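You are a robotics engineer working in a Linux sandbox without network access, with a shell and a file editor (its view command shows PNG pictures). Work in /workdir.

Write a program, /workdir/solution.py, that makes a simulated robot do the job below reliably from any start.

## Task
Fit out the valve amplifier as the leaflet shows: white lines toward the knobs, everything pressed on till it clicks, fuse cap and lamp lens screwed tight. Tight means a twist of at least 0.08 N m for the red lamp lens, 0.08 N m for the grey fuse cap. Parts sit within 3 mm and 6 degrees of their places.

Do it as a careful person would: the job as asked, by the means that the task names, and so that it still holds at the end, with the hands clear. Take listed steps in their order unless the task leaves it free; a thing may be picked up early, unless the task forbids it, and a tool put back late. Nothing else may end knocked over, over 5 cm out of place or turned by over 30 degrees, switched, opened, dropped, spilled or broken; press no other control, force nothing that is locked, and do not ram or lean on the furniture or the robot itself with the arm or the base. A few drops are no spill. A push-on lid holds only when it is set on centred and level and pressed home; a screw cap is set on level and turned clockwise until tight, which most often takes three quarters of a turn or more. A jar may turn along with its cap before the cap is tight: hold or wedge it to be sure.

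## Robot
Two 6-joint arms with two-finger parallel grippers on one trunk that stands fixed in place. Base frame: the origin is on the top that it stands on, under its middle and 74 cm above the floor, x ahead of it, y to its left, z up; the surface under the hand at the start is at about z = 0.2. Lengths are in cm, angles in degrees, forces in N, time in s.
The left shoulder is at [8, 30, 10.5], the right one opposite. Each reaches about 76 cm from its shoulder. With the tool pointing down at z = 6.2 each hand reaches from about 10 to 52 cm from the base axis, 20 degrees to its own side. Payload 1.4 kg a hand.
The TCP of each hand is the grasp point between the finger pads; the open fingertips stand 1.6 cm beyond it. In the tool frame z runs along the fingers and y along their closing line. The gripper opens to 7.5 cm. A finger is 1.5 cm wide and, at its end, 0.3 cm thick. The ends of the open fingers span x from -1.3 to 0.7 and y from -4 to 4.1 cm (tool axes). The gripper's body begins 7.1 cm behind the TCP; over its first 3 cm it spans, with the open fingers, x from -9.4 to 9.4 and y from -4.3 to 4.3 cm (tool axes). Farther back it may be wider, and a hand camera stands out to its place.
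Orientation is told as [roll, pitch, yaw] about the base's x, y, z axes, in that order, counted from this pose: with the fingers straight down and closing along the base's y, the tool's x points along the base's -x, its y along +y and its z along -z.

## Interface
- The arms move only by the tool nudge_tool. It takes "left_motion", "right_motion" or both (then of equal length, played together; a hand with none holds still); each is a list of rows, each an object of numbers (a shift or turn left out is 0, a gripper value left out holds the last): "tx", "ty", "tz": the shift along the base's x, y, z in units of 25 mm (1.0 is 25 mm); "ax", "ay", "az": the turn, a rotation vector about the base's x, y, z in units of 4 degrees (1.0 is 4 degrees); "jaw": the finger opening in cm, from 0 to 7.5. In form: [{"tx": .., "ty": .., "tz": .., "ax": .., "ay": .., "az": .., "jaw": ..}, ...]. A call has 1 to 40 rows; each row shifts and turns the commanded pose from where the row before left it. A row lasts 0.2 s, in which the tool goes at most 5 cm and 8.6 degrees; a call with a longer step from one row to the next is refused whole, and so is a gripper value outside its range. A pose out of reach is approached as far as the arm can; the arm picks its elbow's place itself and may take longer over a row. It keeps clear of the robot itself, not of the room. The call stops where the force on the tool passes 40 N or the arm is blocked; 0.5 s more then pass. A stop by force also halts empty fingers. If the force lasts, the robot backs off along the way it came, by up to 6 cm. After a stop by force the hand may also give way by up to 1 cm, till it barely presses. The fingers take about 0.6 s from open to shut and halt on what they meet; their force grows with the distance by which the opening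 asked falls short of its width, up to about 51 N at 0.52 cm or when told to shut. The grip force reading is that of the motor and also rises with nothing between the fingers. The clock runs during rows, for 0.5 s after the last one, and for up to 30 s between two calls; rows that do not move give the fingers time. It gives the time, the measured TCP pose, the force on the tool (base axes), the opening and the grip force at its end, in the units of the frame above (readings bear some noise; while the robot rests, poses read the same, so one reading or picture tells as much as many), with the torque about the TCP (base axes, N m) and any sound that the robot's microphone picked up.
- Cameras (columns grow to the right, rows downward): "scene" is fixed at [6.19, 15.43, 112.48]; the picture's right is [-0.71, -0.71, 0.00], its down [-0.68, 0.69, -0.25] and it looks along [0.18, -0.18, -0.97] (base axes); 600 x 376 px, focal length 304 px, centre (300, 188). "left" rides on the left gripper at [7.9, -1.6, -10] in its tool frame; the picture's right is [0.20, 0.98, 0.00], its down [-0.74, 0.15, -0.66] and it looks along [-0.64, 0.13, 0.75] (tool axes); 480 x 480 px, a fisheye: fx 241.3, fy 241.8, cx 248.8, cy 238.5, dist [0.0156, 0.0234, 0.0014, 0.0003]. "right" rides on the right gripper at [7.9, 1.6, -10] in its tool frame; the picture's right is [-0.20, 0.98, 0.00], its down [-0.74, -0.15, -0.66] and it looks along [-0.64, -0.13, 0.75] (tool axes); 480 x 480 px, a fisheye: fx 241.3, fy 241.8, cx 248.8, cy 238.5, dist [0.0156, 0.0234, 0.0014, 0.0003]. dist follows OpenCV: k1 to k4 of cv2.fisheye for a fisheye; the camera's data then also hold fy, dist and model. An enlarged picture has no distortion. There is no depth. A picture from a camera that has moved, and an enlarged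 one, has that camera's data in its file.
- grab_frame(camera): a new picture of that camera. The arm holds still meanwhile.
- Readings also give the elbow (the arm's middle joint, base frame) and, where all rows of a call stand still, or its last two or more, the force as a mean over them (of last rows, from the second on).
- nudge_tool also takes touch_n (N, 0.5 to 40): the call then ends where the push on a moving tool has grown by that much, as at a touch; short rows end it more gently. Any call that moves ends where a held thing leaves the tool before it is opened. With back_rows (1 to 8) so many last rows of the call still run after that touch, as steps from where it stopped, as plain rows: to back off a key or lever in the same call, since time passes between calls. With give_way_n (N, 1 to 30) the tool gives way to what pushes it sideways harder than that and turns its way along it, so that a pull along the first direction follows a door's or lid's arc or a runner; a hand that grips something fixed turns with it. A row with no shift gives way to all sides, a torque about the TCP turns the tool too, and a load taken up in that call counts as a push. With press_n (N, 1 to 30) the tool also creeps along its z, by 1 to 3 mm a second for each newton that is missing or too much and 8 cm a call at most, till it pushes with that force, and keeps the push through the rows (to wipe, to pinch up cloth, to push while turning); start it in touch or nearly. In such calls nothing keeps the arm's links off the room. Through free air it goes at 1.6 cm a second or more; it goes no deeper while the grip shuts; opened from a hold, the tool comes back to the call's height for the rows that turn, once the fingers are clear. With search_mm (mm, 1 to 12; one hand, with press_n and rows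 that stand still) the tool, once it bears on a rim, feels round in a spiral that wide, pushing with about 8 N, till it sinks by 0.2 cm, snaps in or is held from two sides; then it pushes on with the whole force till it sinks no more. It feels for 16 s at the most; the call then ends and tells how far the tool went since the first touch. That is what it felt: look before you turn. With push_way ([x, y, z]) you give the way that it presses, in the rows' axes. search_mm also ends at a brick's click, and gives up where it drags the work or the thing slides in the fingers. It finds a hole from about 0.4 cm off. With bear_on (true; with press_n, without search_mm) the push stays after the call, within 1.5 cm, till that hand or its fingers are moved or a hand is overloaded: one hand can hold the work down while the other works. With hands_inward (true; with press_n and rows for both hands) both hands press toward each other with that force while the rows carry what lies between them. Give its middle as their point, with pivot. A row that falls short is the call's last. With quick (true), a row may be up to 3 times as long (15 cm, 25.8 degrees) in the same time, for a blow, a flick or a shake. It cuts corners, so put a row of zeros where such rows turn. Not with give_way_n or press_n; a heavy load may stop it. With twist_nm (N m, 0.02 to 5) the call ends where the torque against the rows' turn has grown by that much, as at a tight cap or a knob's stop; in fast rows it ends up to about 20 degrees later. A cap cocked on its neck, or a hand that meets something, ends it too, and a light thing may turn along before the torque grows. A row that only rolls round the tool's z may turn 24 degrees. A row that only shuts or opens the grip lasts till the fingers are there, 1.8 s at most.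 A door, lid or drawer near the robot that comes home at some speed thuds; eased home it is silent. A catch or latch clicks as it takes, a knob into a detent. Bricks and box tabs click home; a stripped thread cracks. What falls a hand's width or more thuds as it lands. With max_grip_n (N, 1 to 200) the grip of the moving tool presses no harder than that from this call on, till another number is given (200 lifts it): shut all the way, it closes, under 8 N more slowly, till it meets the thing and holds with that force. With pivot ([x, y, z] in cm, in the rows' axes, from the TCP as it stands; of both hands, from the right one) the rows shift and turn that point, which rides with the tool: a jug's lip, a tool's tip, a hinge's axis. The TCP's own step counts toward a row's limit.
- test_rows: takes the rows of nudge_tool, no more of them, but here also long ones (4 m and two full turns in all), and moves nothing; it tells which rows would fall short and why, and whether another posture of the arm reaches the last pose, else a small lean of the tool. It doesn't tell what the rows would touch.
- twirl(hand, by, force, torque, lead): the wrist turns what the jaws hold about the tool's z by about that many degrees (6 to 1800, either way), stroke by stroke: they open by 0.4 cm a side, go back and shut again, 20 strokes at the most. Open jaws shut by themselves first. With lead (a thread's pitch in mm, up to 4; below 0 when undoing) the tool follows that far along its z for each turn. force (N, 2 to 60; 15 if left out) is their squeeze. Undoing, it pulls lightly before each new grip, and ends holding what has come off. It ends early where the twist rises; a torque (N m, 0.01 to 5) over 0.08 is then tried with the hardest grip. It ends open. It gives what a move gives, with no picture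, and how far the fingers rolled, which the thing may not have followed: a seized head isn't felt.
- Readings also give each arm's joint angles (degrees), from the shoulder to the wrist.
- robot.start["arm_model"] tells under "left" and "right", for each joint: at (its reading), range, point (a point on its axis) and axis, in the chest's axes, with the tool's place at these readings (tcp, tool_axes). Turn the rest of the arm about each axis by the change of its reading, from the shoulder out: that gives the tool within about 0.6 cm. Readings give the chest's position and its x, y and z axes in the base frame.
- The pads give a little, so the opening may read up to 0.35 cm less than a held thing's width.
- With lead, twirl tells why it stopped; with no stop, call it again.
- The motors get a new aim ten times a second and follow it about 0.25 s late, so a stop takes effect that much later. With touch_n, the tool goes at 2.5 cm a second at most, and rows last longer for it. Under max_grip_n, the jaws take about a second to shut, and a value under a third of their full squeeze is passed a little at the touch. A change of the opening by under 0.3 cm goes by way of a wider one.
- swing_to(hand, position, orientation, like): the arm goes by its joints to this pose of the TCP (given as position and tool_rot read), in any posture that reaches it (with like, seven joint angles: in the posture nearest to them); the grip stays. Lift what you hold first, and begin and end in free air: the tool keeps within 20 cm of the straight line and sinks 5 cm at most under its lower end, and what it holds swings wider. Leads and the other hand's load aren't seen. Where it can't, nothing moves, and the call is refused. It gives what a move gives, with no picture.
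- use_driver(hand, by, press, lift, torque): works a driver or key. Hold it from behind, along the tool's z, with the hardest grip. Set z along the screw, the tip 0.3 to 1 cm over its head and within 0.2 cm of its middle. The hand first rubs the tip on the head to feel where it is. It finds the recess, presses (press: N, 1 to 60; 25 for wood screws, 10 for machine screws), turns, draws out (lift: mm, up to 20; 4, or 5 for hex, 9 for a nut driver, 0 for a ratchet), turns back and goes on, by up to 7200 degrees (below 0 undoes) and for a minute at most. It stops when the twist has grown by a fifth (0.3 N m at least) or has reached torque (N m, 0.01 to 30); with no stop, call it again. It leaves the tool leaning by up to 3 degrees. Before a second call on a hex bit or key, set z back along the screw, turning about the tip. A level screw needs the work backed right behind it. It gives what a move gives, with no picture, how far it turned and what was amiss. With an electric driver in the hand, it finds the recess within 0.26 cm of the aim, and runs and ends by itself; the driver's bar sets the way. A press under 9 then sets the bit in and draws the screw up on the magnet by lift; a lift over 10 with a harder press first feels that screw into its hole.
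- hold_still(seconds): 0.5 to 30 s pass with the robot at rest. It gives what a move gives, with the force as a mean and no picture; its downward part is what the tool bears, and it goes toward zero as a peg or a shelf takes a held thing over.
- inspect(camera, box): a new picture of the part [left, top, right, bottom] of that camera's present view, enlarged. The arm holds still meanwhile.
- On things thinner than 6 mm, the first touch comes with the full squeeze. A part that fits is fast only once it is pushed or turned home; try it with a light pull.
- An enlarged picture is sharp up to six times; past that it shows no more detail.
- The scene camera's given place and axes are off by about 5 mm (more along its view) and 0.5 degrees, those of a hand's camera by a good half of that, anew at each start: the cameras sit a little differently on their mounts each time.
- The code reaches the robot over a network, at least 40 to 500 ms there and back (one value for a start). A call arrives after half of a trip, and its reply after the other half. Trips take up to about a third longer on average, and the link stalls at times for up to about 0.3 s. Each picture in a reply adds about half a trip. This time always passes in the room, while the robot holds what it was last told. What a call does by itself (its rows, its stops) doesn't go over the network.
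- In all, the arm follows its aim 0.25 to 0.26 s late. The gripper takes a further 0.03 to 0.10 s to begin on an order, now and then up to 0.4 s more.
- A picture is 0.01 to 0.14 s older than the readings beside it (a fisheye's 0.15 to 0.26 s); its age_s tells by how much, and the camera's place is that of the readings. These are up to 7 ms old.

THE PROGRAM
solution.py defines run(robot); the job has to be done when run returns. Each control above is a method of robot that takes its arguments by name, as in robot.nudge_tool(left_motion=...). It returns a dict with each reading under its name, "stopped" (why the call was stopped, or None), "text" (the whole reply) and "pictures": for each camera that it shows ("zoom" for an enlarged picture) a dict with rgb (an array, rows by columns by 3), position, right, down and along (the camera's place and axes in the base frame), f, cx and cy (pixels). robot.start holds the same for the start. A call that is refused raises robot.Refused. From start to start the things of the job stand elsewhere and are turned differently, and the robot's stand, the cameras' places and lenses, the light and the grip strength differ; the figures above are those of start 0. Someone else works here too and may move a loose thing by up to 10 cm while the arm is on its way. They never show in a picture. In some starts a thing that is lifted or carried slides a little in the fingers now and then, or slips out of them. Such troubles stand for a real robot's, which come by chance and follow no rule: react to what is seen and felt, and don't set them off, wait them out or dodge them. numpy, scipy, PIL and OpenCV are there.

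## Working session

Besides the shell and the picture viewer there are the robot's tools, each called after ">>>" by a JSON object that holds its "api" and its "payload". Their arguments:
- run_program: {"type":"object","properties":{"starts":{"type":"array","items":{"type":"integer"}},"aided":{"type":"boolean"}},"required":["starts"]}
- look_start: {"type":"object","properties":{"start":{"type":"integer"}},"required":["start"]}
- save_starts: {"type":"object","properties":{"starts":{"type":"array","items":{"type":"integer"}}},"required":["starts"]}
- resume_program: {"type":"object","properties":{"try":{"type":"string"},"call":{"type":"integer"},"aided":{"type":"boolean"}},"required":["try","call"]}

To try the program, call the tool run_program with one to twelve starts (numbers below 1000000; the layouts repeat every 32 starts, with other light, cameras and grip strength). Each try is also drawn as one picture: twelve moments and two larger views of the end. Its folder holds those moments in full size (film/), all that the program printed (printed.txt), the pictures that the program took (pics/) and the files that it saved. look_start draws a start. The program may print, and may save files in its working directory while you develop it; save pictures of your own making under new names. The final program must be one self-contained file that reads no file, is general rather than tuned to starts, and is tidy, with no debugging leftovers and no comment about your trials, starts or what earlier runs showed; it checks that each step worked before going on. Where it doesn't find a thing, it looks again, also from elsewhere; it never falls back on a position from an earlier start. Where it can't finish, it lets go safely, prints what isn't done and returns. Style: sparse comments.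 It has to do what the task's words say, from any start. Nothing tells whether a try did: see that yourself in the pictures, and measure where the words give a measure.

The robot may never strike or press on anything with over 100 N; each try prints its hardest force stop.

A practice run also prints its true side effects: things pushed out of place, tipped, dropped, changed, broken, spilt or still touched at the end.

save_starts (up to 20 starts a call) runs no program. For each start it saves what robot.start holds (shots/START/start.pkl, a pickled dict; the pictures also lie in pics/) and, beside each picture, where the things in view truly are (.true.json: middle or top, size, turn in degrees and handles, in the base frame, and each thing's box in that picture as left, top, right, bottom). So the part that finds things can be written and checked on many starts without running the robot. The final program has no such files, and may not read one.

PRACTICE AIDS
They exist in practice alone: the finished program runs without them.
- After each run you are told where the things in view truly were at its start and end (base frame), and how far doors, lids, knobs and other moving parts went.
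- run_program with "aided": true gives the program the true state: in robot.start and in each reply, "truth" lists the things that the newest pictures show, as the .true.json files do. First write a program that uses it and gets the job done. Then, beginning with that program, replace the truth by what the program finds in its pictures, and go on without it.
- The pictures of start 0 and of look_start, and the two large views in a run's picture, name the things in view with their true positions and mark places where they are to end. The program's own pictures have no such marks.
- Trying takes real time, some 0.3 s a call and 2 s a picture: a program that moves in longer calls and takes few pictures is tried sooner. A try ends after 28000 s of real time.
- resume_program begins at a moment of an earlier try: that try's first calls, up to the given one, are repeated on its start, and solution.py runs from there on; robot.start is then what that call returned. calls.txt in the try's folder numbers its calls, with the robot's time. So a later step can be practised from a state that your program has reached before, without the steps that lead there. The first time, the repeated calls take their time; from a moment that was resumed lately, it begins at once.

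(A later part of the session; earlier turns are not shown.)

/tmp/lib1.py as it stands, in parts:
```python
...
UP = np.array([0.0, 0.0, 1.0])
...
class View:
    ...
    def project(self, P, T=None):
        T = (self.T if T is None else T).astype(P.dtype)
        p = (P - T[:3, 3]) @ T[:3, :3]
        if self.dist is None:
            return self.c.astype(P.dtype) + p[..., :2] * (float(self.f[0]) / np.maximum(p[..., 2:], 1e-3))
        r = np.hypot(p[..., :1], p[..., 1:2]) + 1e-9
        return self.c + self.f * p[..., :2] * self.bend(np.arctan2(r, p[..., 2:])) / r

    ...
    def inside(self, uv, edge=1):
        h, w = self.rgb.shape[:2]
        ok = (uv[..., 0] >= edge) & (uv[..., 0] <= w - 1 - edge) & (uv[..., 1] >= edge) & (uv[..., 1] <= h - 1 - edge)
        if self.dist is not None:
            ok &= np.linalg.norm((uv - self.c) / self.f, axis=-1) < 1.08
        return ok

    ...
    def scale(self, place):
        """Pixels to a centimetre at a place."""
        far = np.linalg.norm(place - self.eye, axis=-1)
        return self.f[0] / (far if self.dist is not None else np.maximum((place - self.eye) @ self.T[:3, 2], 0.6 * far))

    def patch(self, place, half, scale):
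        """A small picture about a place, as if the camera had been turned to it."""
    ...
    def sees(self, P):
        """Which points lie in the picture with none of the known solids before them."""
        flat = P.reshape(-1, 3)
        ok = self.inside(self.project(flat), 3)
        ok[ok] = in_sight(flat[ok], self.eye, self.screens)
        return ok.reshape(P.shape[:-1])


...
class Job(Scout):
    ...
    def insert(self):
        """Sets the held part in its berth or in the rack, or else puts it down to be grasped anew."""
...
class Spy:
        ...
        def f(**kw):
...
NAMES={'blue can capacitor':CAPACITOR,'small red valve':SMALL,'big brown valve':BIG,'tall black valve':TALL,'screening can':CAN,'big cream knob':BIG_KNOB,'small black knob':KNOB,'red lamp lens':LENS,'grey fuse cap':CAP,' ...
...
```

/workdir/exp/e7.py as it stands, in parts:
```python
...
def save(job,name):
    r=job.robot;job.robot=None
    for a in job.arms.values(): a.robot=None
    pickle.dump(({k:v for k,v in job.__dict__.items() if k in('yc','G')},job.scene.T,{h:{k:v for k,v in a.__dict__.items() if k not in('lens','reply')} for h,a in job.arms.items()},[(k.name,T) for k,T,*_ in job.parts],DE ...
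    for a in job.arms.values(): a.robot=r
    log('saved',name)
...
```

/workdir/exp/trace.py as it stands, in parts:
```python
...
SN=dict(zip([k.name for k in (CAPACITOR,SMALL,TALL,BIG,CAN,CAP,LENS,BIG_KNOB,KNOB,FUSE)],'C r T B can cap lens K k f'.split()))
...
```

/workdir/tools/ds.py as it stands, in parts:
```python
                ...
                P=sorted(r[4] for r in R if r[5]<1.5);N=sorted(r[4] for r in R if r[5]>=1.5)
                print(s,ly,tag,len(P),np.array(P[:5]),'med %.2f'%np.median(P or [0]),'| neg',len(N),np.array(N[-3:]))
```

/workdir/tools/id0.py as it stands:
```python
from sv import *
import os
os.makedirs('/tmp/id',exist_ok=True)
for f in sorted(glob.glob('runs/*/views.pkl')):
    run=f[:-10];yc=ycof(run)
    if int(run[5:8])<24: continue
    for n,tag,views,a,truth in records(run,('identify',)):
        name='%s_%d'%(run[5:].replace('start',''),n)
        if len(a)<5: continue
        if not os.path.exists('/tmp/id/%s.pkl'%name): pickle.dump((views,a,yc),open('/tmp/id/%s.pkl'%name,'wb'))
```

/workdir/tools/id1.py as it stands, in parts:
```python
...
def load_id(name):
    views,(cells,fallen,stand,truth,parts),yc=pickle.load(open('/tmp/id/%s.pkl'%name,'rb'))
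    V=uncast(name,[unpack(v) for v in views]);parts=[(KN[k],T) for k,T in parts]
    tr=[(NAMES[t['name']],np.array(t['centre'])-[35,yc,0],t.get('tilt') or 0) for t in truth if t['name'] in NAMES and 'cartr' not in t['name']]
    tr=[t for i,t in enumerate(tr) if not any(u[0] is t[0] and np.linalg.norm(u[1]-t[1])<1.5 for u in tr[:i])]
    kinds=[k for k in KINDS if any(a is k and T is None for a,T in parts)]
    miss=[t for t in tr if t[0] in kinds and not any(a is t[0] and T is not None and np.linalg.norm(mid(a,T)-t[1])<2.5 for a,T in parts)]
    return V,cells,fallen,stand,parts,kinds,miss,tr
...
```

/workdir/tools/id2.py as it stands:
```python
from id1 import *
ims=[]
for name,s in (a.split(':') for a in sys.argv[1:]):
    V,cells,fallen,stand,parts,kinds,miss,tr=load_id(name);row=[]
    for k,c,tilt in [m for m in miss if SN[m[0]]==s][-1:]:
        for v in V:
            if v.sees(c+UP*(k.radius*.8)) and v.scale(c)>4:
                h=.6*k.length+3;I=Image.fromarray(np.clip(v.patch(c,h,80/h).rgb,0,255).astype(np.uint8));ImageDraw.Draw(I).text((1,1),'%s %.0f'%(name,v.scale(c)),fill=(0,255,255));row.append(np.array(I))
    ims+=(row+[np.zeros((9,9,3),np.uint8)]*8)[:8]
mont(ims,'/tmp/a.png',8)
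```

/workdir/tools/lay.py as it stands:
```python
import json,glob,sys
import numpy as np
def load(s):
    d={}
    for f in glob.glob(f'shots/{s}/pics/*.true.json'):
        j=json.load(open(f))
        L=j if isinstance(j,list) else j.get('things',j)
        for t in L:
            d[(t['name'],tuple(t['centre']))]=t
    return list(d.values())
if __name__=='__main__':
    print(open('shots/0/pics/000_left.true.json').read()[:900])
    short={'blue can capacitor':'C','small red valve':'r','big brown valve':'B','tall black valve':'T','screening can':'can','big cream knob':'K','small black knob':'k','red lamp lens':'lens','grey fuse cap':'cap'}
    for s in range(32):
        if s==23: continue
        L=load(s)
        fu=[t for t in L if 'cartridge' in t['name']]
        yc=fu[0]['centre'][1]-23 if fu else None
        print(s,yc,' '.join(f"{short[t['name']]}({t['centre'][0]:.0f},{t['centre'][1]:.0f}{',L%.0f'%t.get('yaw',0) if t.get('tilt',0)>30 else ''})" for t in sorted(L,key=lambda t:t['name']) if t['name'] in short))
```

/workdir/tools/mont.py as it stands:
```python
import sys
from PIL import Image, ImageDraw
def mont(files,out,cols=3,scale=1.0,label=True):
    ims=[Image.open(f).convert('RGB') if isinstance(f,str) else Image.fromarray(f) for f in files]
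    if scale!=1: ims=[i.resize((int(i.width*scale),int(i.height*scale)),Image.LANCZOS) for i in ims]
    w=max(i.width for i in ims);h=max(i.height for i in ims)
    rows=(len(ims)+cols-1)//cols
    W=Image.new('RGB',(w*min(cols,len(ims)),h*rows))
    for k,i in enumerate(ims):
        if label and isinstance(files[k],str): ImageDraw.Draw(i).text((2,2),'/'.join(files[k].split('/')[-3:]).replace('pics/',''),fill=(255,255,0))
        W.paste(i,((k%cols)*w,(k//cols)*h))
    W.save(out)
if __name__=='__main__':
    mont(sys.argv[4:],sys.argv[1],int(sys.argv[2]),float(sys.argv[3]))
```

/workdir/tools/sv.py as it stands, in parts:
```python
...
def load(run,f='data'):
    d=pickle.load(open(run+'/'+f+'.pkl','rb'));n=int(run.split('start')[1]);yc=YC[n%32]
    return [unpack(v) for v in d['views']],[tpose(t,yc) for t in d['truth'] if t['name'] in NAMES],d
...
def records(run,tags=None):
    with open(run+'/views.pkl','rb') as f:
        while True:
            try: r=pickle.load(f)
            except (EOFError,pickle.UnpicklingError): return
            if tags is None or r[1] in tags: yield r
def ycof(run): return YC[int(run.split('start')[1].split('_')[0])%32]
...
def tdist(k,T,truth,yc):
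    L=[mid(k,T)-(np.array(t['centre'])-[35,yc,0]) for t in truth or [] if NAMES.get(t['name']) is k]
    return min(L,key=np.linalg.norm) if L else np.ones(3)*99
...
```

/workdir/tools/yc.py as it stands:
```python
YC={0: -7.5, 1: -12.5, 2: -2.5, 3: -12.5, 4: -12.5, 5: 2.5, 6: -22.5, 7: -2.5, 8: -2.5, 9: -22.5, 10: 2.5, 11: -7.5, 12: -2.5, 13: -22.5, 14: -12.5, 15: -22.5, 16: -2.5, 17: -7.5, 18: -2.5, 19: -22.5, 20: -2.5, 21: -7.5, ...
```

```bash
cd /workdir; cat src/room.py; grep -E "FOUND|pick |RAKE|SNAG|FAILED|STEP" runs/033_start99/log.txt | grep -v "     pick" | cut -c1-130 | sed -n 1,200p | grep -A40 "STEP 4" | cut -c1-120 | head -50
```

```text
def behind(p, d, low, high, radius):
    """Whether the stretches from p to p + d (3, ...) pass through a cylinder about the z axis."""
    dz = np.where(np.abs(d[2]) < 1e-6, 1e-6, d[2])
    a, b = (low - p[2]) / dz, (high - p[2]) / dz
    first, last = np.maximum(np.minimum(a, b), 0), np.minimum(np.maximum(a, b), 1)
    t = np.clip(-(p[0] * d[0] + p[1] * d[1]) / (d[0] ** 2 + d[1] ** 2 + 1e-9), first, last)
    return (first < last) & ((p[0] + t * d[0]) ** 2 + (p[1] + t * d[1]) ** 2 < radius ** 2)


class Solid:
    """A box, or with one radius a cylinder about its z axis."""

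    def __init__(self, T, half):
        self.T, self.half = T.astype(np.float32), np.array(half, np.float32)
        reach = np.abs(T[:3, :3]) @ self.half[[0, -2, -1]]
        self.low, self.high = T[:3, 3] - reach, T[:3, 3] + reach

    def distance(self, P):
        p = np.abs((P - self.T[:3, 3]) @ self.T[:3, :3]).T
        d = (p if len(self.half) == 3 else np.stack([np.hypot(p[0], p[1]), p[2]])) - self.half[:, None]
        return np.sqrt((np.maximum(d, 0) ** 2).sum(0)) + np.minimum(d.max(0), 0)

    def hides(self, P, eye):
        p = ((P - self.T[:3, 3]) @ self.T[:3, :3]).T
        d = ((eye - self.T[:3, 3]) @ self.T[:3, :3])[:, None] - p
        if len(self.half) == 2:
            return behind(p, d, -self.half[1], self.half[1], self.half[0])
        a, b = ((side * self.half[:, None] - p) / (d + 1e-9) for side in (-1, 1))
        return np.maximum(np.minimum(a, b).max(0), 0) < np.minimum(np.maximum(a, b).min(0), 1)


def in_sight(P, eye, solids):
    ok = np.ones(len(P), bool)
    if len(P):
        low, high = np.minimum(P.min(0), eye), np.maximum(P.max(0), eye)
        for solid in solids:
            if (solid.low < high).all() and (solid.high > low).all():
                ok &= ~solid.hides(P, eye)
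    return ok


def box(low, high, T=np.eye(4)):
    low, high = np.array(low, float), np.array(high, float)
    return Solid(T @ pose(p=(low + high) / 2), (high - low) / 2)


def frame(z, x=(1.0, 0.0, 0.0)):
    """Rotation with the given z axis, its x axis as near to x as can be."""
    z = unit(z)
    y = np.cross(z, x)
    y = unit(y if np.linalg.norm(y) > 1e-3 else np.cross(z, (0.3, 1.0, 0.2)))
    return np.c_[np.cross(y, z), y, z]


def rod(a, b, radius):
    a, b = np.array(a, float), np.array(b, float)
    return Solid(pose(frame(b - a), (a + b) / 2), (radius, np.linalg.norm(b - a) / 2))


def clearance(P, radii, solids, most=6.0):
    """Least distance of each set of balls (N, S, 3) from the solids."""
    P = P.astype(np.float32)
    room = np.full(len(P), most)
    low, high = (P - radii[:, None]).min(1), (P + radii[:, None]).max(1)
    for solid in solids:
        gap = np.maximum(solid.low - high, low - solid.high).max(1)
        near = np.flatnonzero((gap < room) & (room > -1))
        if len(near):
            d = solid.distance(P[near].reshape(-1, 3)).reshape(len(near), -1) - radii
            room[near] = np.minimum(room[near], d.min(1))
    return room


FINGER = np.array([(x, r, z, r) for z, r, xs in (
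    (1.4, 0.2, (-0.8, -0.2, 0.4)), (0.7, 0.27, (-1.35, -0.5, 0.35)), (0.0, 0.35, (-2.0, -0.9, 0.25)),
    (-1.0, 0.55, (-2.7, -1.3, 0.1)), (-2.2, 0.8, (-3.5, -1.8, -0.1)), (-3.8, 1.25, (-5.0, -2.8, -0.6)),
    (-5.6, 1.5, (-8.3, -6.0, -3.4, -0.8))) for x in xs])
PALM = np.array([(x, y, -7.6, 1.7) for x in (-8.2, -5.6, -3.1, -0.5) for y in (-3.1, 0.0, 3.1)]
                + [(-4.4, 0, -11, 3.5), (-4.4, 0, -14, 3.5), (-4.4, 0, -17, 4.6), (-8.5, 0, -10, 1.9)])
BOOM = np.array([(8.5, 1.7, -10.9, 2.1), (5.8, 1.3, -10.8, 1.1), (3.4, 1.0, -10.6, 1.1), (1.0, 0.6, -10.4, 1.1)])


def hand_balls(hand, jaw):
    """Balls (x, y, z, radius) that fill the gripper and its camera, in the tool frame."""
    finger = FINGER + (0, jaw / 2, 0, 0)
    return np.r_[finger, finger * (1, -1, 1, 1), PALM, BOOM * (1, -SIDE[hand], 1, 1)]


def link_balls(joints):
    """Balls along the upper arm and forearm, from the joints that chain() gives."""
    shares = np.array([(0.35, 0.65, 0, 0), (0, 1, 0, 0), (0, 0.75, 0.25, 0), (0, 0.5, 0.5, 0), (0, 0.25, 0.75, 0),
                       (0, 0, 1, 0), (0, 0, 0.5, 0.5)])
    return shares @ joints, np.array([4.5, 7.0, 6.5, 5.5, 5.0, 5.0, 6.0])


def chassis_solids():
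    """The chassis and its two transformers."""
    solids = [box((-11.5, -16, 0), (11.5, 16, DECK))]
    for s in (1, -1):
        solids += [box((5.5, 11 * s - 4.2, DECK), (10.5, 11 * s + 4.2, 13.2)), box((4.2, 11 * s - 3.3, DECK), (11.6, 11 * s + 3.3, 12.3))]
    return solids


def stud_solids():
    """The sockets, shafts, lamp and fuse holder."""
    return ([rod(p - 1.5 * UP, p, 1.65) for p in SOCKETS]
            + [rod(p, p + high * UP, r) for p, high, r in zip(FRONT, (1.5, 1.5, 1.5, 1.45, 2.2), (0.3, 0.3, 0.3, 0.75, 0.75))])


def leaflet_solids(front, left, right):
    slope = spin(1, 34.5)
    middle = np.array([front + 1.3, (left + right) / 2, 7.0]) + slope @ (3.0, 0, 16.5)
    return [box((front, right, 0), (front + 21, left, 7.0)), Solid(pose(slope, middle), (3.2, (left - right) / 2 - 1.2, 17.5))]


def bench_solids():
    """The rack, the leaflet and the neighbouring workplaces."""
    solids = leaflet_solids(15.8, 22.8, -22.8) + leaflet_solids(15.5, 88, 44.6) + leaflet_solids(2.5, -53.5, -90)
    solids.append(box((-12.7, 20, 0), (12.7, 32.4, RACK_TOP)))
    return solids + [box((-12.2, 38.8, 0), (-7.8, 57, 1.6)), rod((-3, 44.5, 0), (-3, 44.5, 1.9), 1.7), box((1, 38.6, 0), (6.3, 56, 1.0)),
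                     box((10, 40, 0), (12, 55, 3.0)), box((-12, 57, 0), (11, 76, 5.6)), box((-30, -95, 0), (2, -60, 9))]


def body_solids(stand):
    """The camera's mast and the arms' feet, as widely as the robot keeps clear of them."""
    solids = [rod(*apply(stand, ((0, 0, 0), (0, 0, 3.5))), 5.8), rod(*apply(stand, ((0.5, 0, 0), (-17, 0, 60))), 4.2)]
    for side in (1, -1):
        foot = stand @ pose(p=(SHOULDER_X, SHOULDER_Y * side, 0))
        solids += [box((-4.6, -wide, 0), (4.6, wide, high), foot) for wide, high in ((11.8, 2.6), (10, 4.8), (7.5, 6.3))]
        solids.append(rod(*apply(foot, (5 * UP, 14.5 * UP)), 6.0))
    return solids
[272 429s p75] STEP 4 can cpu38 real653
[273 429s p76]  pick can[14.8 -28.0 4.3] right turn170 tilt40 h6.4 jaw+2.4 cost 1.1
[307 485s p80] STEP 5 can cpu39 real743
[310 491s p81]  pick can[-21.9 -25.4 4.4] left turn60 tilt70 h7.8 jaw+0.7 cost 19.6
[317 502s p82]  SNAG the left arm was stopped @ persist:2309 <lambda>:2537 fit:2318 fetch:2222 pick:1980 home_in:872 pul
[320 504s p83]  pick can[-21.9 -25.4 4.4] right turn110 tilt10 h7.2 jaw+2.4 cost 20.5 RELAY
[331 522s p84]  SNAG the right arm was stopped @ persist:2309 <lambda>:2537 fit:2318 fetch:2222 pick:1980 home_in:872 pu
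[335 528s p85]  pick can[-21.9 -25.4 4.4] left turn60 tilt70 h7.8 jaw+0.7 cost 22.6
[343 543s p86]  SNAG the left arm was stopped @ persist:2309 <lambda>:2537 fit:2318 fetch:2222 pick:1980 home_in:872 pul
[346 545s p87]  pick can[-21.9 -25.4 4.4] right turn-170 tilt10 h6.4 jaw+1.3 cost 23.4 RELAY
[349 554s p87]  SNAG the right arm would come too near the robot's body @ persist:2309 <lambda>:2537 fit:2318 fetch:2222
[350 554s p88]  pick can[-21.9 -25.4 4.4] left turn60 tilt70 h7.8 jaw+0.7 cost 25.6
[358 570s p89]  SNAG the left arm was stopped @ persist:2309 <lambda>:2537 fit:2318 fetch:2222 pick:1980 home_in:872 pul
[361 573s p90]  pick can[-21.9 -25.4 4.4] left turn60 tilt70 h7.8 jaw+0.7 cost 28.6
[371 584s p91]  SNAG the left arm was stopped @ persist:2309 <lambda>:2537 fit:2318 fetch:2222 pick:1980 home_in:872 pul
[374 586s p92]  pick can[-21.9 -25.4 4.4] right turn110 tilt10 h7.2 jaw+2.4 cost 29.3 RELAY
[377 596s p92]  SNAG the right arm would come too near the robot's body @ persist:2309 <lambda>:2537 fit:2318 fetch:2222
[378 596s p93]  pick can[-21.9 -25.4 4.4] right turn-170 tilt10 h6.4 jaw+1.3 cost 29.3 RELAY
[379 596s p93]  SNAG the right arm would come too near the robot's body @ persist:2309 <lambda>:2537 fit:2318 fetch:2222
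[380 596s p94]  pick can[-21.9 -25.4 4.4] left turn60 tilt70 h7.8 jaw+0.7 cost 31.6
[388 613s p95]  SNAG the left arm was stopped @ persist:2309 <lambda>:2537 fit:2318 fetch:2222 pick:1980 home_in:872 pul
[391 616s p96]  pick can[-21.9 -25.4 4.4] right turn-170 tilt10 h6.4 jaw+1.3 cost 33.8 RELAY
[394 626s p96]  SNAG the right arm would come too near the robot's body @ persist:2309 <lambda>:2537 fit:2318 fetch:2222
[395 626s p97]  pick can[-21.9 -25.4 4.4] right turn110 tilt10 h7.2 jaw+2.4 cost 33.8 RELAY
[396 626s p97]  SNAG the right arm would come too near the robot's body @ persist:2309 <lambda>:2537 fit:2318 fetch:2222
[397 626s p98]  pick can[-21.9 -25.4 4.4] left turn60 tilt70 h7.8 jaw+0.7 cost 34.6
[405 645s p99]  SNAG the left arm was stopped @ persist:2309 <lambda>:2537 fit:2318 fetch:2222 pick:1980 home_in:872 pul
[408 647s p100]  pick can[-21.9 -25.4 4.4] left turn60 tilt70 h7.8 jaw+0.7 cost 37.6
[417 658s p101]  SNAG the left arm was stopped @ persist:2309 <lambda>:2537 fit:2318 fetch:2222 pick:1980 home_in:872 pu
[417 658s p101] FAILED 5 dev cap
[419 661s p101] STEP 6 B cpu56 real943
[424 676s p103]  pick B[-22.0 19.1 1.8]L84 left turn160 tilt-60 h7.7 jaw+2.4 cost 14.5
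[458 734s p106]  pick B[-3.1 29.4 6.4] right turn20 tilt40 h7.7 jaw+2.4 cost 1.0
[493 789s p111] STEP 7 B cpu60 real1119
[497 794s p113]  pick B[23.9 33.3 2.0]L4 left turn170 tilt120 h7.7 jaw+2.4 cost 16.7 RELAY
[523 842s p117]  pick B[-21.0 20.2 1.8]L-30 left turn-180 tilt70 h7.7 jaw+2.4 cost 13.2
[556 899s p122]  pick B[-3.2 23.0 6.4] right turn20 tilt40 h7.7 jaw+2.4 cost 0.8
[590 949s p127] STEP 8 T cpu66 real1330
[595 960s p129]  pick T[18.3 24.8 1.5]L6 left turn170 tilt105 h7.6 jaw+0.7 cost 29.8 RELAY
[627 1018s p133]  pick T[-25.1 22.5 1.4]L-28 left turn170 tilt65 h5.4 jaw+2.4 cost 14.4
[669 1089s p138]  pick T[-3.2 23.0 5.6] right turn10 tilt30 h8.1 jaw+2.4 cost 1.1
```

```bash
cd /workdir; awk -F'[[ ]' '$2>=320 && $2<=331' runs/033_start99/log.txt | cut -c1-220; grep -n "STEP 1[01]" runs/033_start99/log.txt; awk '/STEP 10/,/STEP 11/' runs/033_start99/log.txt | grep -v "  study\|verify" | cut -c1-190 | head -40; echo; grep -E "verify 1 r|verify 2 r|survey" runs/033_start95/log.txt | cut -c1-150 | head -20
```

```text
[320 504s p83]     study 1 [.00 .01 .01][-.0 .0 -.0] proof 0.43 (83/16) sh [.00 .00 .01]  ERR[-.0 .1 .1] tilt0/0
[320 504s p83]  pick can[-21.9 -25.4 4.4] right turn110 tilt10 h7.2 jaw+2.4 cost 20.5 RELAY
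[326 517s p84]     pick 1 [.05 .06 .00][.8 -.7 .0] proof 0.32 (69/23) sh [.31 .45 -.05]  ERR[-.0 .1 .1] tilt1/0
[331 522s p84]   TEXT nudge_tool None ["right hand out of reach, approached as far as the arm can: row 1 (row 1: the arm would meet the robot's body; short by 0.6 cm and 2.0 degrees)"]
[331 522s p84]  SNAG the right arm was stopped @ persist:2309 <lambda>:2537 fit:2318 fetch:2222 pick:1980 home_in:872 pulse:854
363:[878 1431s p188] STEP 10 lens cpu95 real2103
398:[974 1609s p221] STEP 11 cap cpu108 real2349
[878 1431s p188] STEP 10 lens cpu95 real2103
[883 1438s p190]  pick lens[-20.2 -15.4 1.0] right turn140 tilt-10 h1.4 jaw+1.3 cost 9.7
[886 1448s p190]   TEXT nudge_tool stopped in row 12 (right hand): the arm was blocked (arm near the robot's body); the commanded pose is now the measured one ["stopped in row 12 (right hand
[886 1448s p190]  SNAG the right arm was stopped on its way @ persist:2309 <lambda>:2537 fit:2318 fetch:2222 pick:1966 reach:1577 go:1416 travel:821
[893 1460s p192]  SNAG the red lamp lens is not where it was @ persist:2309 <lambda>:2537 fit:2318 fetch:2215 study:1909
[906 1491s p197]   survey 200 5
[906 1491s p197]   FOUND lens[-24.7 -20.6 1.0]0.00
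[911 1503s p199]  SNAG the red lamp lens is not where it was @ persist:2309 <lambda>:2537 fit:2318 fetch:2221
[923 1526s p203]   survey 200 4
[929 1533s p205]   FOUND lens[-25.0 -21.0 1.1]0.00
[934 1540s p207]  SNAG the red lamp lens is not where it was @ persist:2309 <lambda>:2537 fit:2318 fetch:2221
[945 1566s p211]   survey 200 4
[949 1570s p212]   FOUND lens[-25.1 -20.9 1.0]0.00
[954 1576s p214]  SNAG the red lamp lens is not where it was @ persist:2309 <lambda>:2537 fit:2318 fetch:2221
[965 1598s p218]   survey 200 4
[968 1603s p219]   FOUND lens[-24.9 -21.1 1.0]0.00
[974 1609s p221] FAILED 10 neither hand can get at the red lamp lens
[974 1609s p221] STEP 11 cap cpu108 real2349

[90 154s p35]   survey 1152 16
[114 210s p43]     verify 1 r[-33.6 8.3 4.0] proof -0.59 (17/0) sh [.09 -.20 -.28]  ERR[-6.1 -25.4 -1.0] tilt2/5 yaw174
[118 215s p44]     verify 1 r[-31.0 9.0 4.0] proof -0.56 (20/0) sh [.02 -.09 -.09]  ERR[-3.7 -24.5 -1.0] tilt1/4 yaw174
[121 220s p45]     verify 1 r[11.1 14.3 10.1] proof -0.56 (23/0) sh [.06 .04 -.21]  ERR[-8.8 -16.9 8.6] tilt1/91 yaw-1
[135 248s p50]   survey 200 5
[138 255s p51]     verify 1 r[10.6 -14.3 10.1] proof -0.09 (39/7) sh [-.03 -.08 -.06]  ERR[-9.4 -45.7 8.6] tilt1/91 yaw-1
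[141 259s p52]     verify 1 r[12.8 5.8 4.0] proof -0.53 (28/0) sh [.34 .09 -.05]  ERR[-6.5 -25.3 2.5] tilt14/91 yaw-0
[144 263s p53]     verify 1 r[13.7 -11.3 4.0] proof -0.57 (26/0) sh [.07 -.03 -.20]  ERR[-6.2 -42.7 2.5] tilt1/91 yaw-1
[147 269s p54]     verify 1 r[10.5 -13.2 7.7]L-111 proof -0.15 (36/3) sh [.03 .31 .02]  ERR[-9.4 -44.0 6.2] tilt88/91
[187 346s p72]   survey 1152 18
[410 784s p127]   survey 1310 18
[413 795s p128]     verify 1 r[7.6 -.2 10.1] proof -0.46 (26/0) sh [.18 .05 .37]  ERR[7.1 -12.7 -.1] tilt4/0 yaw-180
[416 802s p129]     verify 1 r[13.2 -5.4 4.0] proof -0.63 (18/0) sh [.24 .13 -.17]  ERR[12.8 -17.8 -6.3] tilt7/0 yaw-180
[420 806s p130]     verify 1 r[12.4 1.0 4.0] proof -0.55 (24/0) sh [-.33 -.19 .04]  ERR[11.0 -12.0 -6.3] tilt1/0 yaw180
[423 811s p131]     verify 1 r[12.5 -2.7 3.8]L-3 proof -0.27 (21/0) sh [-.21 -.07 -.20]  ERR[9.3 -15.3 -6.6] tilt138/0
[456 864s p149]   survey 1310 18
[489 929s p166]   survey 1310 17
```

```bash
cd /workdir; export OMP_NUM_THREADS=1; python3 tools/id0.py; ls /tmp/id | grep 033_95; rm -f /tmp/a.png; python3 tools/id2.py 033_95_121:r 033_95_187:r; python3 - <<'E'
from PIL import Image
import glob
a=Image.open('/tmp/a.png');f=sorted(glob.glob('runs/033_start95/film/*'));print(f[:3],len(f))
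b=Image.open(f[1]);c=Image.open(sorted(glob.glob('runs/033_start99/film/*'))[1])
I=Image.new('RGB',(1280,a.size[1]+b.size[1]));I.paste(a,(0,0));I.paste(b,(0,a.size[1]));I.paste(c,(640,a.size[1]));I.save('/tmp/a.png')
E
```

```text
033_95_135.pkl
033_95_187.pkl
033_95_410.pkl
033_95_456.pkl
033_95_489.pkl
033_95_90.pklTraceback (most recent call last):
  File "/workdir/tools/id2.py", line 4, in <module>
    V,cells,fallen,stand,parts,kinds,miss,tr=load_id(name);row=[]
                                             ~~~~~~~^^^^^^
  File "/workdir/tools/id1.py", line 4, in load_id
    views,(cells,fallen,stand,truth,parts),yc=pickle.load(open('/tmp/id/%s.pkl'%name,'rb'))
                                                          ~~~~^^^^^^^^^^^^^^^^^^^^^^^^^^^^
FileNotFoundError: [Errno 2] No such file or directory: '/tmp/id/033_95_121.pkl'
Traceback (most recent call last):
  File "<stdin>", line 3, in <module>
FileNotFoundError: [Errno 2] No such file or directory: '/tmp/a.png'
```

View /tmp/a.png

```text
The path /tmp/a.png does not exist. Please provide a valid path.
```

```bash
cd /workdir; export OMP_NUM_THREADS=1; cat > tools/id3.py <<'E'
from id1 import *
ims=[]
for a in sys.argv[1:]:
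    name,c=a.split(':');c=np.array(eval(c),float)
    V,cells,fallen,stand,parts,kinds,miss,tr=load_id(name);row=[]
    print([(SN[m[0]],m[1],m[2]) for m in miss if np.linalg.norm(m[1]-c)<6])
    for v in V:
        if v.inside(v.project(c)) and v.scale(c)>4:
            h=10;I=Image.fromarray(np.clip(v.patch(c,h,130/h).rgb,0,255).astype(np.uint8));ImageDraw.Draw(I).text((1,1),'%s %.0f %d'%(name,v.scale(c),v.sees(c+UP)),fill=(0,255,255));row.append(np.array(I))
    ims+=(row+[np.zeros((9,9,3),np.uint8)]*4)[:4]
mont(ims,'/tmp/a.png',4)
E
ls /tmp/id | grep 033_99; python3 tools/id3.py 033_95_90:-28,33.5,5 033_95_187:-28,33.5,5 033_99_$(ls /tmp/id | grep 033_99_[0-9][0-9].pkl | sed 's/033_99_//;s/.pkl//'):-22,-20,3
```

```text
033_99_696.pkl
033_99_740.pkl
033_99_90.pkl
033_99_906.pkl
033_99_923.pkl
033_99_945.pkl
033_99_965.pkl
033_99_991.pkl
[('r', array([-27.6,  33.2,   5. ]), 4)]
[('r', array([-27.3,  33.5,   5. ]), 5)]
[('can', array([-21.9, -25.5,   4.3]), 0), ('lens', array([-20.2, -15.4,   1. ]), 0)]
```

View /tmp/a.png

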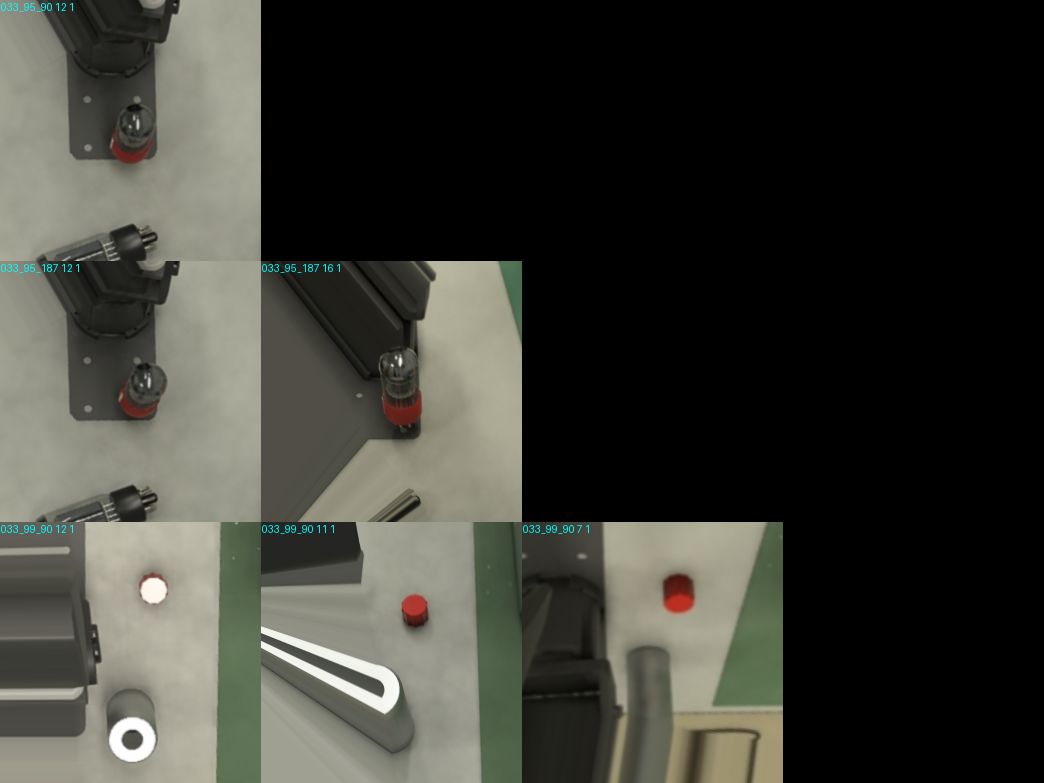

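```bash
cd /workdir; export OMP_NUM_THREADS=1; ls shots | sort -n | tr '\n' ' '; cat tools/pl.py; cat tools/l6.py; cat > /tmp/q.py <<'E'
import sys;sys.path.insert(0,'tools')
from sv import *
import json
for n in sorted((int(x.split('/')[1]) for x in glob.glob('shots/*')),key=lambda n:(n%32,n)):
    seen={}
    for f in glob.glob('shots/%d/**/*.true.json'%n,recursive=True):
        d=json.load(open(f));d=d if isinstance(d,list) else d.get('things',d)
        for t in d:
            if t['name'] in NAMES: seen[tuple(t['centre'])]=t
    o=['%s%s t%d'%(SN[NAMES[t['name']]],list(c),t.get('tilt') or 0) for c,t in seen.items() if np.hypot(c[0]-8,abs(c[1])-30)<13 or np.hypot(c[0],c[1])<10]
    if o: print(n%32,n,*o)
E
python3 /tmp/q.py
```

```text
0 1 2 3 4 5 6 7 8 9 10 11 12 13 14 15 16 17 18 19 20 21 22 24 25 26 27 28 29 30 31 100 101 103 104 105 106 107 108 109 110 111 112 113 114 115 116 117 118 120 import sys;sys.path[:0]=['tools']
from sv import *
import lay
SN=dict(zip((CAPACITOR,SMALL,TALL,BIG,CAN,CAP,LENS,BIG_KNOB,KNOB,FUSE),'C r T B can cap lens K k f'.split()))
class R: pass
def make(n,cls,flip=False):
    r=R();r.start=pickle.load(open('shots/%d/start.pkl'%n,'rb'));st=cls(r);stand=pose(p=(-35,-YC[n],0));st.body=body_solids(stand);st.fixed=chassis_solids()+bench_solids()+st.body;st.unknown=[];st.rack=[Berth('the rack',None,RACK_HOLE,p,-1.4,1.4,hold='rest') for p in RACK_HOLES]
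    for a in st.arms: a.stand=stand;a.set_error(np.zeros(18));a.q=a.links=a.aim=a.parked
    st.parts=[]
    for t in lay.load(n):
        if t['name'] in NAMES and 'cartr' not in t['name']:
            if flip and (t.get('tilt') or 0)>75: t['yaw']+=180
            k,T,_=tpose(t,YC[n]);p=Part(k);p.T=T;st.parts.append(p)
    p=Part(FUSE);p.T=pose(p=(-9.6,23,.2));st.parts.append(p);return st
if __name__=='__main__':
  for n in [int(a) for a in sys.argv[1:]] or YC:
    st=make(n,Planner);o=[];t=time.process_time()
    for b in LEAFLET:
        L=[(st.plan_grasp(p,b),p) for p in st.parts if p.kind is b.kind and not p.fitted]
        if not L: p=Part(b.kind);st.parts.append(p)
        else:
            (c,arm,G,jaw),p=min(L,key=lambda x:x[0][0])
            if c>9 or (c>4.5 and p.upright): o.append('%s%s(%.0f,%.0f)%.1f'%(SN[b.kind],'' if p.upright else 'L%d'%math.degrees(math.atan2(p.T[1,2],p.T[0,2])),*p.middle[:2],c))
        p.T=b.T;p.fitted=True
        if b.hold=='screw':
            try: a,T=st.plan_strokes(p,b);o.append('[%s%d t%d]'%(a.hand[0],5*len(T)-5,round(math.degrees(math.acos(-T[0,2,2])))))
            except Snag: o.append('[NO]')
    print(n,YC[n],'%.0fs'%(time.process_time()-t),*o,flush=True)
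from pl import *
from multiprocessing import Pool
def one(n):
    st=make(n,Job);o=[]
    for a in st.arms: a.q=a.links=a.aim=a.parked=swung(a,95,0)
    for p in st.parts:
        if p.kind.length<3 and min(np.linalg.norm((p.middle-a.shoulder)[:2]) for a in st.arms)<15:
            st.aim_for(p,berth_of(p.kind));c,arm,G,jaw=st.plan_grasp(p);(c2,*_),rests=st.plan(p)
            s='%s%s d%.0f direct %.1f plan %.1f'%(SN[p.kind],np.round(p.middle[:2]-st.arms[1].shoulder[:2]),0,c,c2)
            if arm: q=arm.joints_for(p.T@G)[0];s+=' %s q%s body %.1f'%(arm.hand[0],np.round(q).astype(int),arm.body_room(q[None],jaw=jaw)[0])
            if c>6:
                tr=st.trails(p);can=st.plan_rake(tr);s+=' rake %s'%(can and round(st.plan(can)[0][0],1));o.append(s)
    return n,o
if __name__=='__main__':
  for n,o in Pool(2).map(one,[n for n in range(32) if n!=23]):
    for s in o: print(n,' '.join(s.split()))
3 3 can[13.1, -38.0, 4.3] t0 lens[14.8, -27.9, 1.0] t0
4 4 C[12.7, 21.2, 4.5] t0
4 100 C[12.7, 21.2, 4.5] t0
6 6 k[13.1, -23.9, 1.0] t0 k[14.3, -35.2, 1.0] t0
7 7 C[17.7, 34.0, 4.5] t0
7 103 C[17.7, 34.0, 4.5] t0
9 9 can[17.1, -32.7, 4.3] t0 T[15.4, -21.6, 1.6] t90
9 105 can[17.1, -32.7, 4.3] t0 T[15.4, -21.6, 1.6] t90
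10 10 C[17.4, 33.5, 4.5] t0 T[16.6, 24.7, 1.7] t88 lens[8.2, -0.5, 1.0] t0
10 106 C[17.4, 33.5, 4.5] t0 T[16.6, 24.7, 1.7] t88 lens[8.2, -0.5, 1.0] t0
11 11 can[14.6, -28.0, 4.3] t0 B[15.4, 28.4, 2.0] t84
11 107 can[14.6, -28.0, 4.3] t0 B[15.4, 28.4, 2.0] t84
13 13 K[17.5, -37.1, 1.0] t0
13 109 K[17.5, -37.1, 1.0] t0
14 14 can[19.0, -24.7, 4.4] t3 T[16.9, 22.5, 1.6] t90 cap[18.8, -30.6, 1.2] t0 k[14.1, -41.0, 1.0] t0
14 110 can[19.0, -24.7, 4.4] t3 T[16.9, 22.5, 1.6] t90 cap[18.8, -30.6, 1.2] t0 k[14.1, -41.0, 1.0] t0
15 15 lens[13.1, -39.7, 1.0] t0
15 111 lens[13.1, -39.7, 1.0] t0
16 16 can[17.0, -24.5, 4.3] t0
16 112 can[17.0, -24.5, 4.3] t0
17 17 C[16.6, 20.5, 4.5] t0 lens[19.2, -34.7, 1.0] t5
17 113 C[16.6, 20.5, 4.5] t0 lens[19.2, -34.7, 1.0] t5
18 18 r[11.4, 19.6, 3.9] t0
18 114 r[11.4, 19.6, 3.9] t0
21 21 C[17.9, 26.5, 4.5] t0 can[15.0, -23.5, 4.3] t0
21 117 C[17.9, 26.5, 4.5] t0 can[15.0, -23.5, 4.3] t0
22 22 T[17.9, -21.6, 1.7] t88
22 118 T[17.9, -21.6, 1.7] t88
24 24 can[8.3, -4.2, 4.3] t0
24 120 can[19.3, -32.9, 4.4] t0 can[8.3, -4.2, 4.3] t0
25 25 C[14.6, 27.6, 4.5] t0 lens[18.7, -27.4, 1.0] t0
27 27 r[16.7, -21.2, 3.9] t0 can[17.0, -35.6, 4.3] t0
28 28 C[14.3, 24.9, 4.5] t0
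29 29 r[7.4, 3.0, 3.9] t0
30 30 can[17.3, -29.7, 4.3] t0 k[14.5, -23.8, 1.0] t0
31 31 r[6.8, 21.0, 5.0] t5 cap[14.5, -24.9, 1.2] t0
```

```bash
cd /workdir; export OMP_NUM_THREADS=1; cat src/route.py; awk -F'[[ ]' '$2>=883 && $2<=893' runs/033_start99/log.txt | cut -c1-420; rm -f /tmp/a.png;  python3 tools/id3.py 033_99_906:-25,-21,1 033_99_923:-25,-21,1; grep -h -o "the arm was blocked[^;]*;" runs/0[23]*/log.txt | sort | uniq -c;  grep -c "the arm was blocked" runs/0[23]*/log.txt | grep -v ":0"
```

```text
RAISED = np.array([0.0, -15.0, 80.0, 65.0, 0.0, 0.0])


class NoWay(Snag):
    """No clear path was found."""


class Tree:
    """Postures that are known to be joined to one end of a route."""

    def __init__(self, root):
        self.nodes, self.parents = root[None], np.array([-1])

    def grow(self, vias, clear):
        first = apart(vias[:, None], self.nodes).argmin(1)
        at = self.nodes[first]
        q = at[:, None] + np.arange(1, 7)[:, None] * ((vias - at) * 1.3 / np.maximum(apart(at, vias), 7.8)[:, None])[:, None]
        steps = clear(q.reshape(-1, 6)).reshape(-1, 6).cumprod(1).sum(1)
        went = np.flatnonzero(steps)
        self.nodes, self.parents = np.r_[self.nodes, q[went, steps[went] - 1]], np.r_[self.parents, first[went]]
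        return np.arange(len(self.nodes) - len(went), len(self.nodes))

    def back(self, node):
        return [] if node < 0 else [self.nodes[node]] + self.back(self.parents[node])


def route(start, goal, room_at, rng):
    """A joint path that keeps clear of everything; room_at gives the clearance of postures."""
    ends, care = np.array([start, goal]), 1.0
    tight = room_at(ends) - 0.25

    def clear(q):
        return room_at(q) >= np.minimum((tight + 0.12 * care * apart(q[:, None], ends)).min(1), 1 + 2 * care)

    def free(a, b):
        q = np.linspace(a, b, int(apart(a, b) / 1.3) + 2)[1:-1]
        return clear(q[2::4]).all() and clear(q[::4]).all() and clear(q[1::2]).all()

    def shortened(path):
        for k in range(len(path) - 1, 1, -1):
            if free(path[0], path[k]):
                return [path[0]] + shortened(path[k:])
        return path if len(path) < 3 else [path[0]] + shortened(path[1:])

    def lifted(q, share):
        return q + (RAISED - q) * share * np.array([0, 1, 1, 1, 0.7, 0])

    if free(start, goal):
        return [start, goal]
    for share in (0.25, 0.5, 0.75, 1.0):
        path = [start, lifted(start, share), lifted(goal, share), goal]
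        if all(free(path[k], path[k + 1]) for k in (1, 0, 2)):
            return shortened(path)
    trees = Tree(start), Tree(goal)
    for turn in range(240):
        care = min(1.0, 1.25 - turn / 200)
        tree, other = trees[turn % 2], trees[1 - turn % 2]
        vias = np.r_[lifted(start + (goal - start) * rng.uniform(-0.1, 1.1, (14, 6)), rng.uniform(0, 1, (14, 1))),
                     rng.choice(tree.nodes, 16)] + rng.normal(0, 14, (30, 6))
        new = tree.grow(np.clip(vias, (-140, -50, 28, -85, -85, -115), (140, 110, 170, 85, 85, 115)), clear)
        gaps = apart(tree.nodes[new, None], other.nodes)
        for k in rng.permutation(len(new))[:3]:
            if free(tree.nodes[new[k]], other.nodes[gaps[k].argmin()]):
                path = tree.back(new[k])[::-1] + other.back(gaps[k].argmin())
                return shortened(path[::-1] if turn % 2 else path)
    raise NoWay("no clear way for the arm")
[883 1438s p190]     study 2 [.01 -.00 -.00][.7 -.1 .0] proof 0.10 (47/49) sh [.01 .01 .00] [-.16 -.10 -.03]  ERR[-.0 .0 .0] tilt1/0
[883 1438s p190]  pick lens[-20.2 -15.4 1.0] right turn140 tilt-10 h1.4 jaw+1.3 cost 9.7
[886 1448s p190]   TEXT nudge_tool stopped in row 12 (right hand): the arm was blocked (arm near the robot's body); the commanded pose is now the measured one ["stopped in row 12 (right hand): the arm was blocked (arm near the robot's body); the commanded pose is now the measured one"]
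[886 1448s p190]  SNAG the right arm was stopped on its way @ persist:2309 <lambda>:2537 fit:2318 fetch:2222 pick:1966 reach:1577 go:1416 travel:821
[886 1448s p190]  study lens[-20.2 -15.4 1.0]
[889 1452s p191]     study 1 [-.35 -.08 -.00][-1.8 -.0 .0] proof -0.94 (7/0) sh [-.01 -.00 -.00]  ERR[4.4 5.6 .0] tilt1/0
[893 1460s p192]     study 2 [-.09 -.26 1.04][-.6 .4 -.0] proof -0.95 (10/0) sh [.01 .01 -.00] [-.25 -.38 .47]  ERR[4.7 5.4 1.1] tilt0/0
[893 1460s p192]  SNAG the red lamp lens is not where it was @ persist:2309 <lambda>:2537 fit:2318 fetch:2215 study:1909
[('lens', array([-25., -21.,   1.]), 0)]
[('lens', array([-25., -21.,   1.]), 0)]
      2 the arm was blocked (arm near the robot's body);
runs/033_start99/log.txt:1
```

View /tmp/a.png

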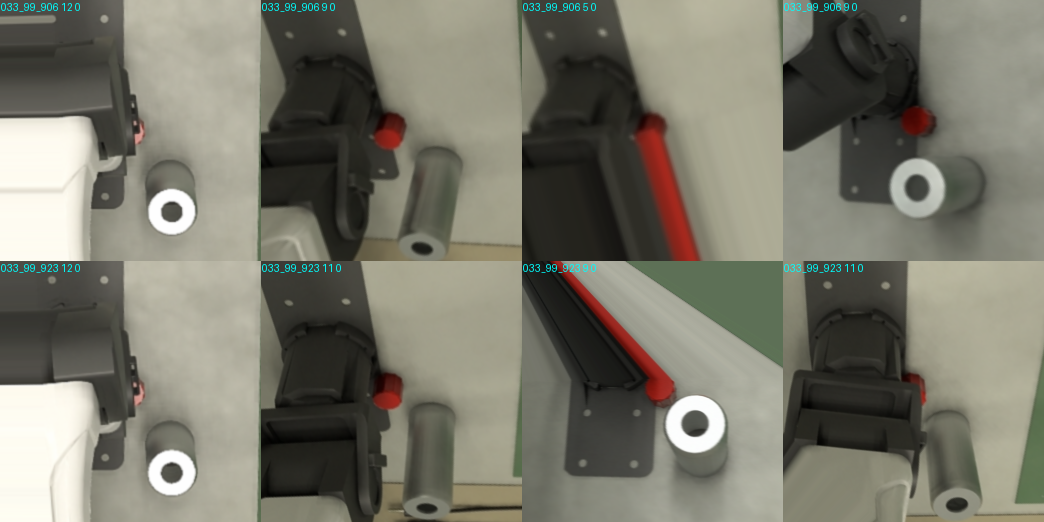

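```bash
cd /workdir; export OMP_NUM_THREADS=1; cat > tools/ms.py <<'E'
from sv import *
import os
os.makedirs('/tmp/ms',exist_ok=True);idx={}
for f in sorted(glob.glob('runs/*/views.pkl')):
    run=f[:-10];yc=ycof(run)
    if int(run[5:8])<30: continue
    for n,tag,views,a,truth in records(run,('measure',)):
        k=KN[a[0]];T0,(T,share,sh)=a[1],a[2]
        name='%s_%d'%(run[5:].replace('start',''),n)
        if name not in idx:
            if not os.path.exists('/tmp/ms/%s.pkl'%name) and (share<.42 or np.linalg.norm(tdist(k,T0,truth,yc)[2])>.7): pickle.dump((k.name,T0,views,truth,yc),open('/tmp/ms/%s.pkl'%name,'wb'))
        if name not in idx or idx[name][1]<share: idx[name]=(SN[k],share,tdist(k,T0,truth,yc),tdist(k,T,truth,yc),len(views))
pickle.dump(idx,open('/tmp/ms/index','wb'))
for s in SN.values():
    R=sorted((r[1],n) for n,r in idx.items() if r[0]==s)
    print(s,len(R),'med %.2f'%R[len(R)//2][0],*['%s:%.2f/%d'%(n,x,idx[n][4]) for x,n in R[:12 if s=='B' else 4]])
for n,r in idx.items():
    if abs(r[2][2])>.8 or abs(r[3][2])>.35: print(n,r[0],'%.2f'%r[1],r[2].round(1),r[3].round(1),r[4])
E
python3 tools/ms.py; df -h /tmp | tail -1; grep -n "def pack" -A12 exp/dev*.py | head -30
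```

```text
C 161 med 0.56 032_79_202:0.34/2 031_64_191:0.35/2 032_79_802:0.35/2 032_79_481:0.36/2
r 99 med 0.49 033_95_300:0.38/3 032_72_237:0.39/2 033_79_268:0.39/2 033_93_394:0.39/2
T 79 med 0.50 032_78_955:0.37/2 033_92_744:0.40/2 032_83_691:0.40/2 032_78_946:0.41/2
B 192 med 0.46 033_79_671:0.22/3 033_79_692:0.22/3 033_79_689:0.23/2 033_93_1448:0.23/3 033_79_668:0.23/2 033_93_1174:0.25/3 033_79_655:0.26/3 033_93_1187:0.26/3 033_93_1207:0.26/2 033_79_652:0.27/2 033_93_1436:0.29/3 033_93_1376:0.29/3
can 61 med 0.71 033_93_545:0.42/2 032_89_345:0.59/2 032_74_363:0.62/2 030_68_78:0.62/1
cap 22 med 0.68 033_70_750:0.53/2 033_95_949:0.56/2 032_74_818:0.57/2 032_78_1248:0.57/2
lens 20 med 0.57 032_78_1150:0.51/2 032_76_751:0.54/2 033_84_783:0.54/2 032_91_687:0.55/2
K 23 med 0.51 033_70_832:0.43/2 033_71_866:0.45/2 032_84_954:0.46/2 032_74_913:0.46/2
k 45 med 0.71 033_70_928:0.45/1 033_88_972:0.52/2 033_71_929:0.54/2 033_99_1144:0.57/2
f 30 med 0.60 032_91_658:0.53/2 033_71_655:0.53/2 033_70_530:0.55/2 033_86_648:0.56/2
031_64_412 T 0.48 [-0.   0.3  1. ] [-0.1  0.2  0.3] 2
032_79_202 C 0.34 [-0.4  0.8 -0.2] [-0.4  0.7 -0.5] 2
032_79_674 C 0.40 [ 0.1  0.3 -0.1] [-1.3  0.3 -0.4] 2
032_79_802 C 0.35 [-1.1  0.7  0. ] [-1.   0.1 -0.5] 2
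032_79_805 C 0.49 [-1.   0.1 -0.5] [-1.   1.  -0.5] 3
032_89_160 C 0.64 [0.  0.2 1.1] [0.1 0.  0.1] 2
033_79_652 B 0.27 [0.3 0.5 1.5] [-0.7  0.2  1.9] 2
033_79_655 B 0.26 [-0.7  0.2  1.9] [-0.7  0.3  1.9] 3
033_79_668 B 0.23 [0.1 0.4 1.6] [-1.4  0.   1.6] 2
033_79_671 B 0.22 [-1.4  0.   1.7] [-1.7  0.1  1.8] 3
033_79_689 B 0.23 [-1.8  0.2  1.8] [-1.8 -0.   2. ] 2
033_79_692 B 0.22 [-1.8 -0.   2. ] [-1.7  0.1  2.2] 3
033_93_394 r 0.39 [0.1 0.  0.2] [-0.3  0.   0.4] 2
033_93_1679 B 0.31 [-0.   0.1 -0. ] [-0.4  0.6  0.7] 2
033_93_1684 B 0.29 [-0.4  0.6  0.7] [-0.4  0.5  0.7] 2
/dev/vda        252G   11G   71G  14% /
exp/dev2.py:3:def pack(v):
exp/dev2.py-4-    d=dict(v.__dict__);d['screens']=[(x.T,x.half) for x in v.screens];d['rgb']=cv2.imencode('.png',v.rgb)[1].tobytes();return d
exp/dev2.py-5-def unpack(d):
exp/dev2.py-6-    v=View.__new__(View);v.cast=np.zeros(3,np.float32);v.__dict__.update(d);v.screens=[Solid(*x) for x in d.get('screens',[])]
exp/dev2.py-7-    if isinstance(v.rgb,bytes): v.rgb=cv2.imdecode(np.frombuffer(v.rgb,np.uint8),1)
exp/dev2.py-8-    return v
```

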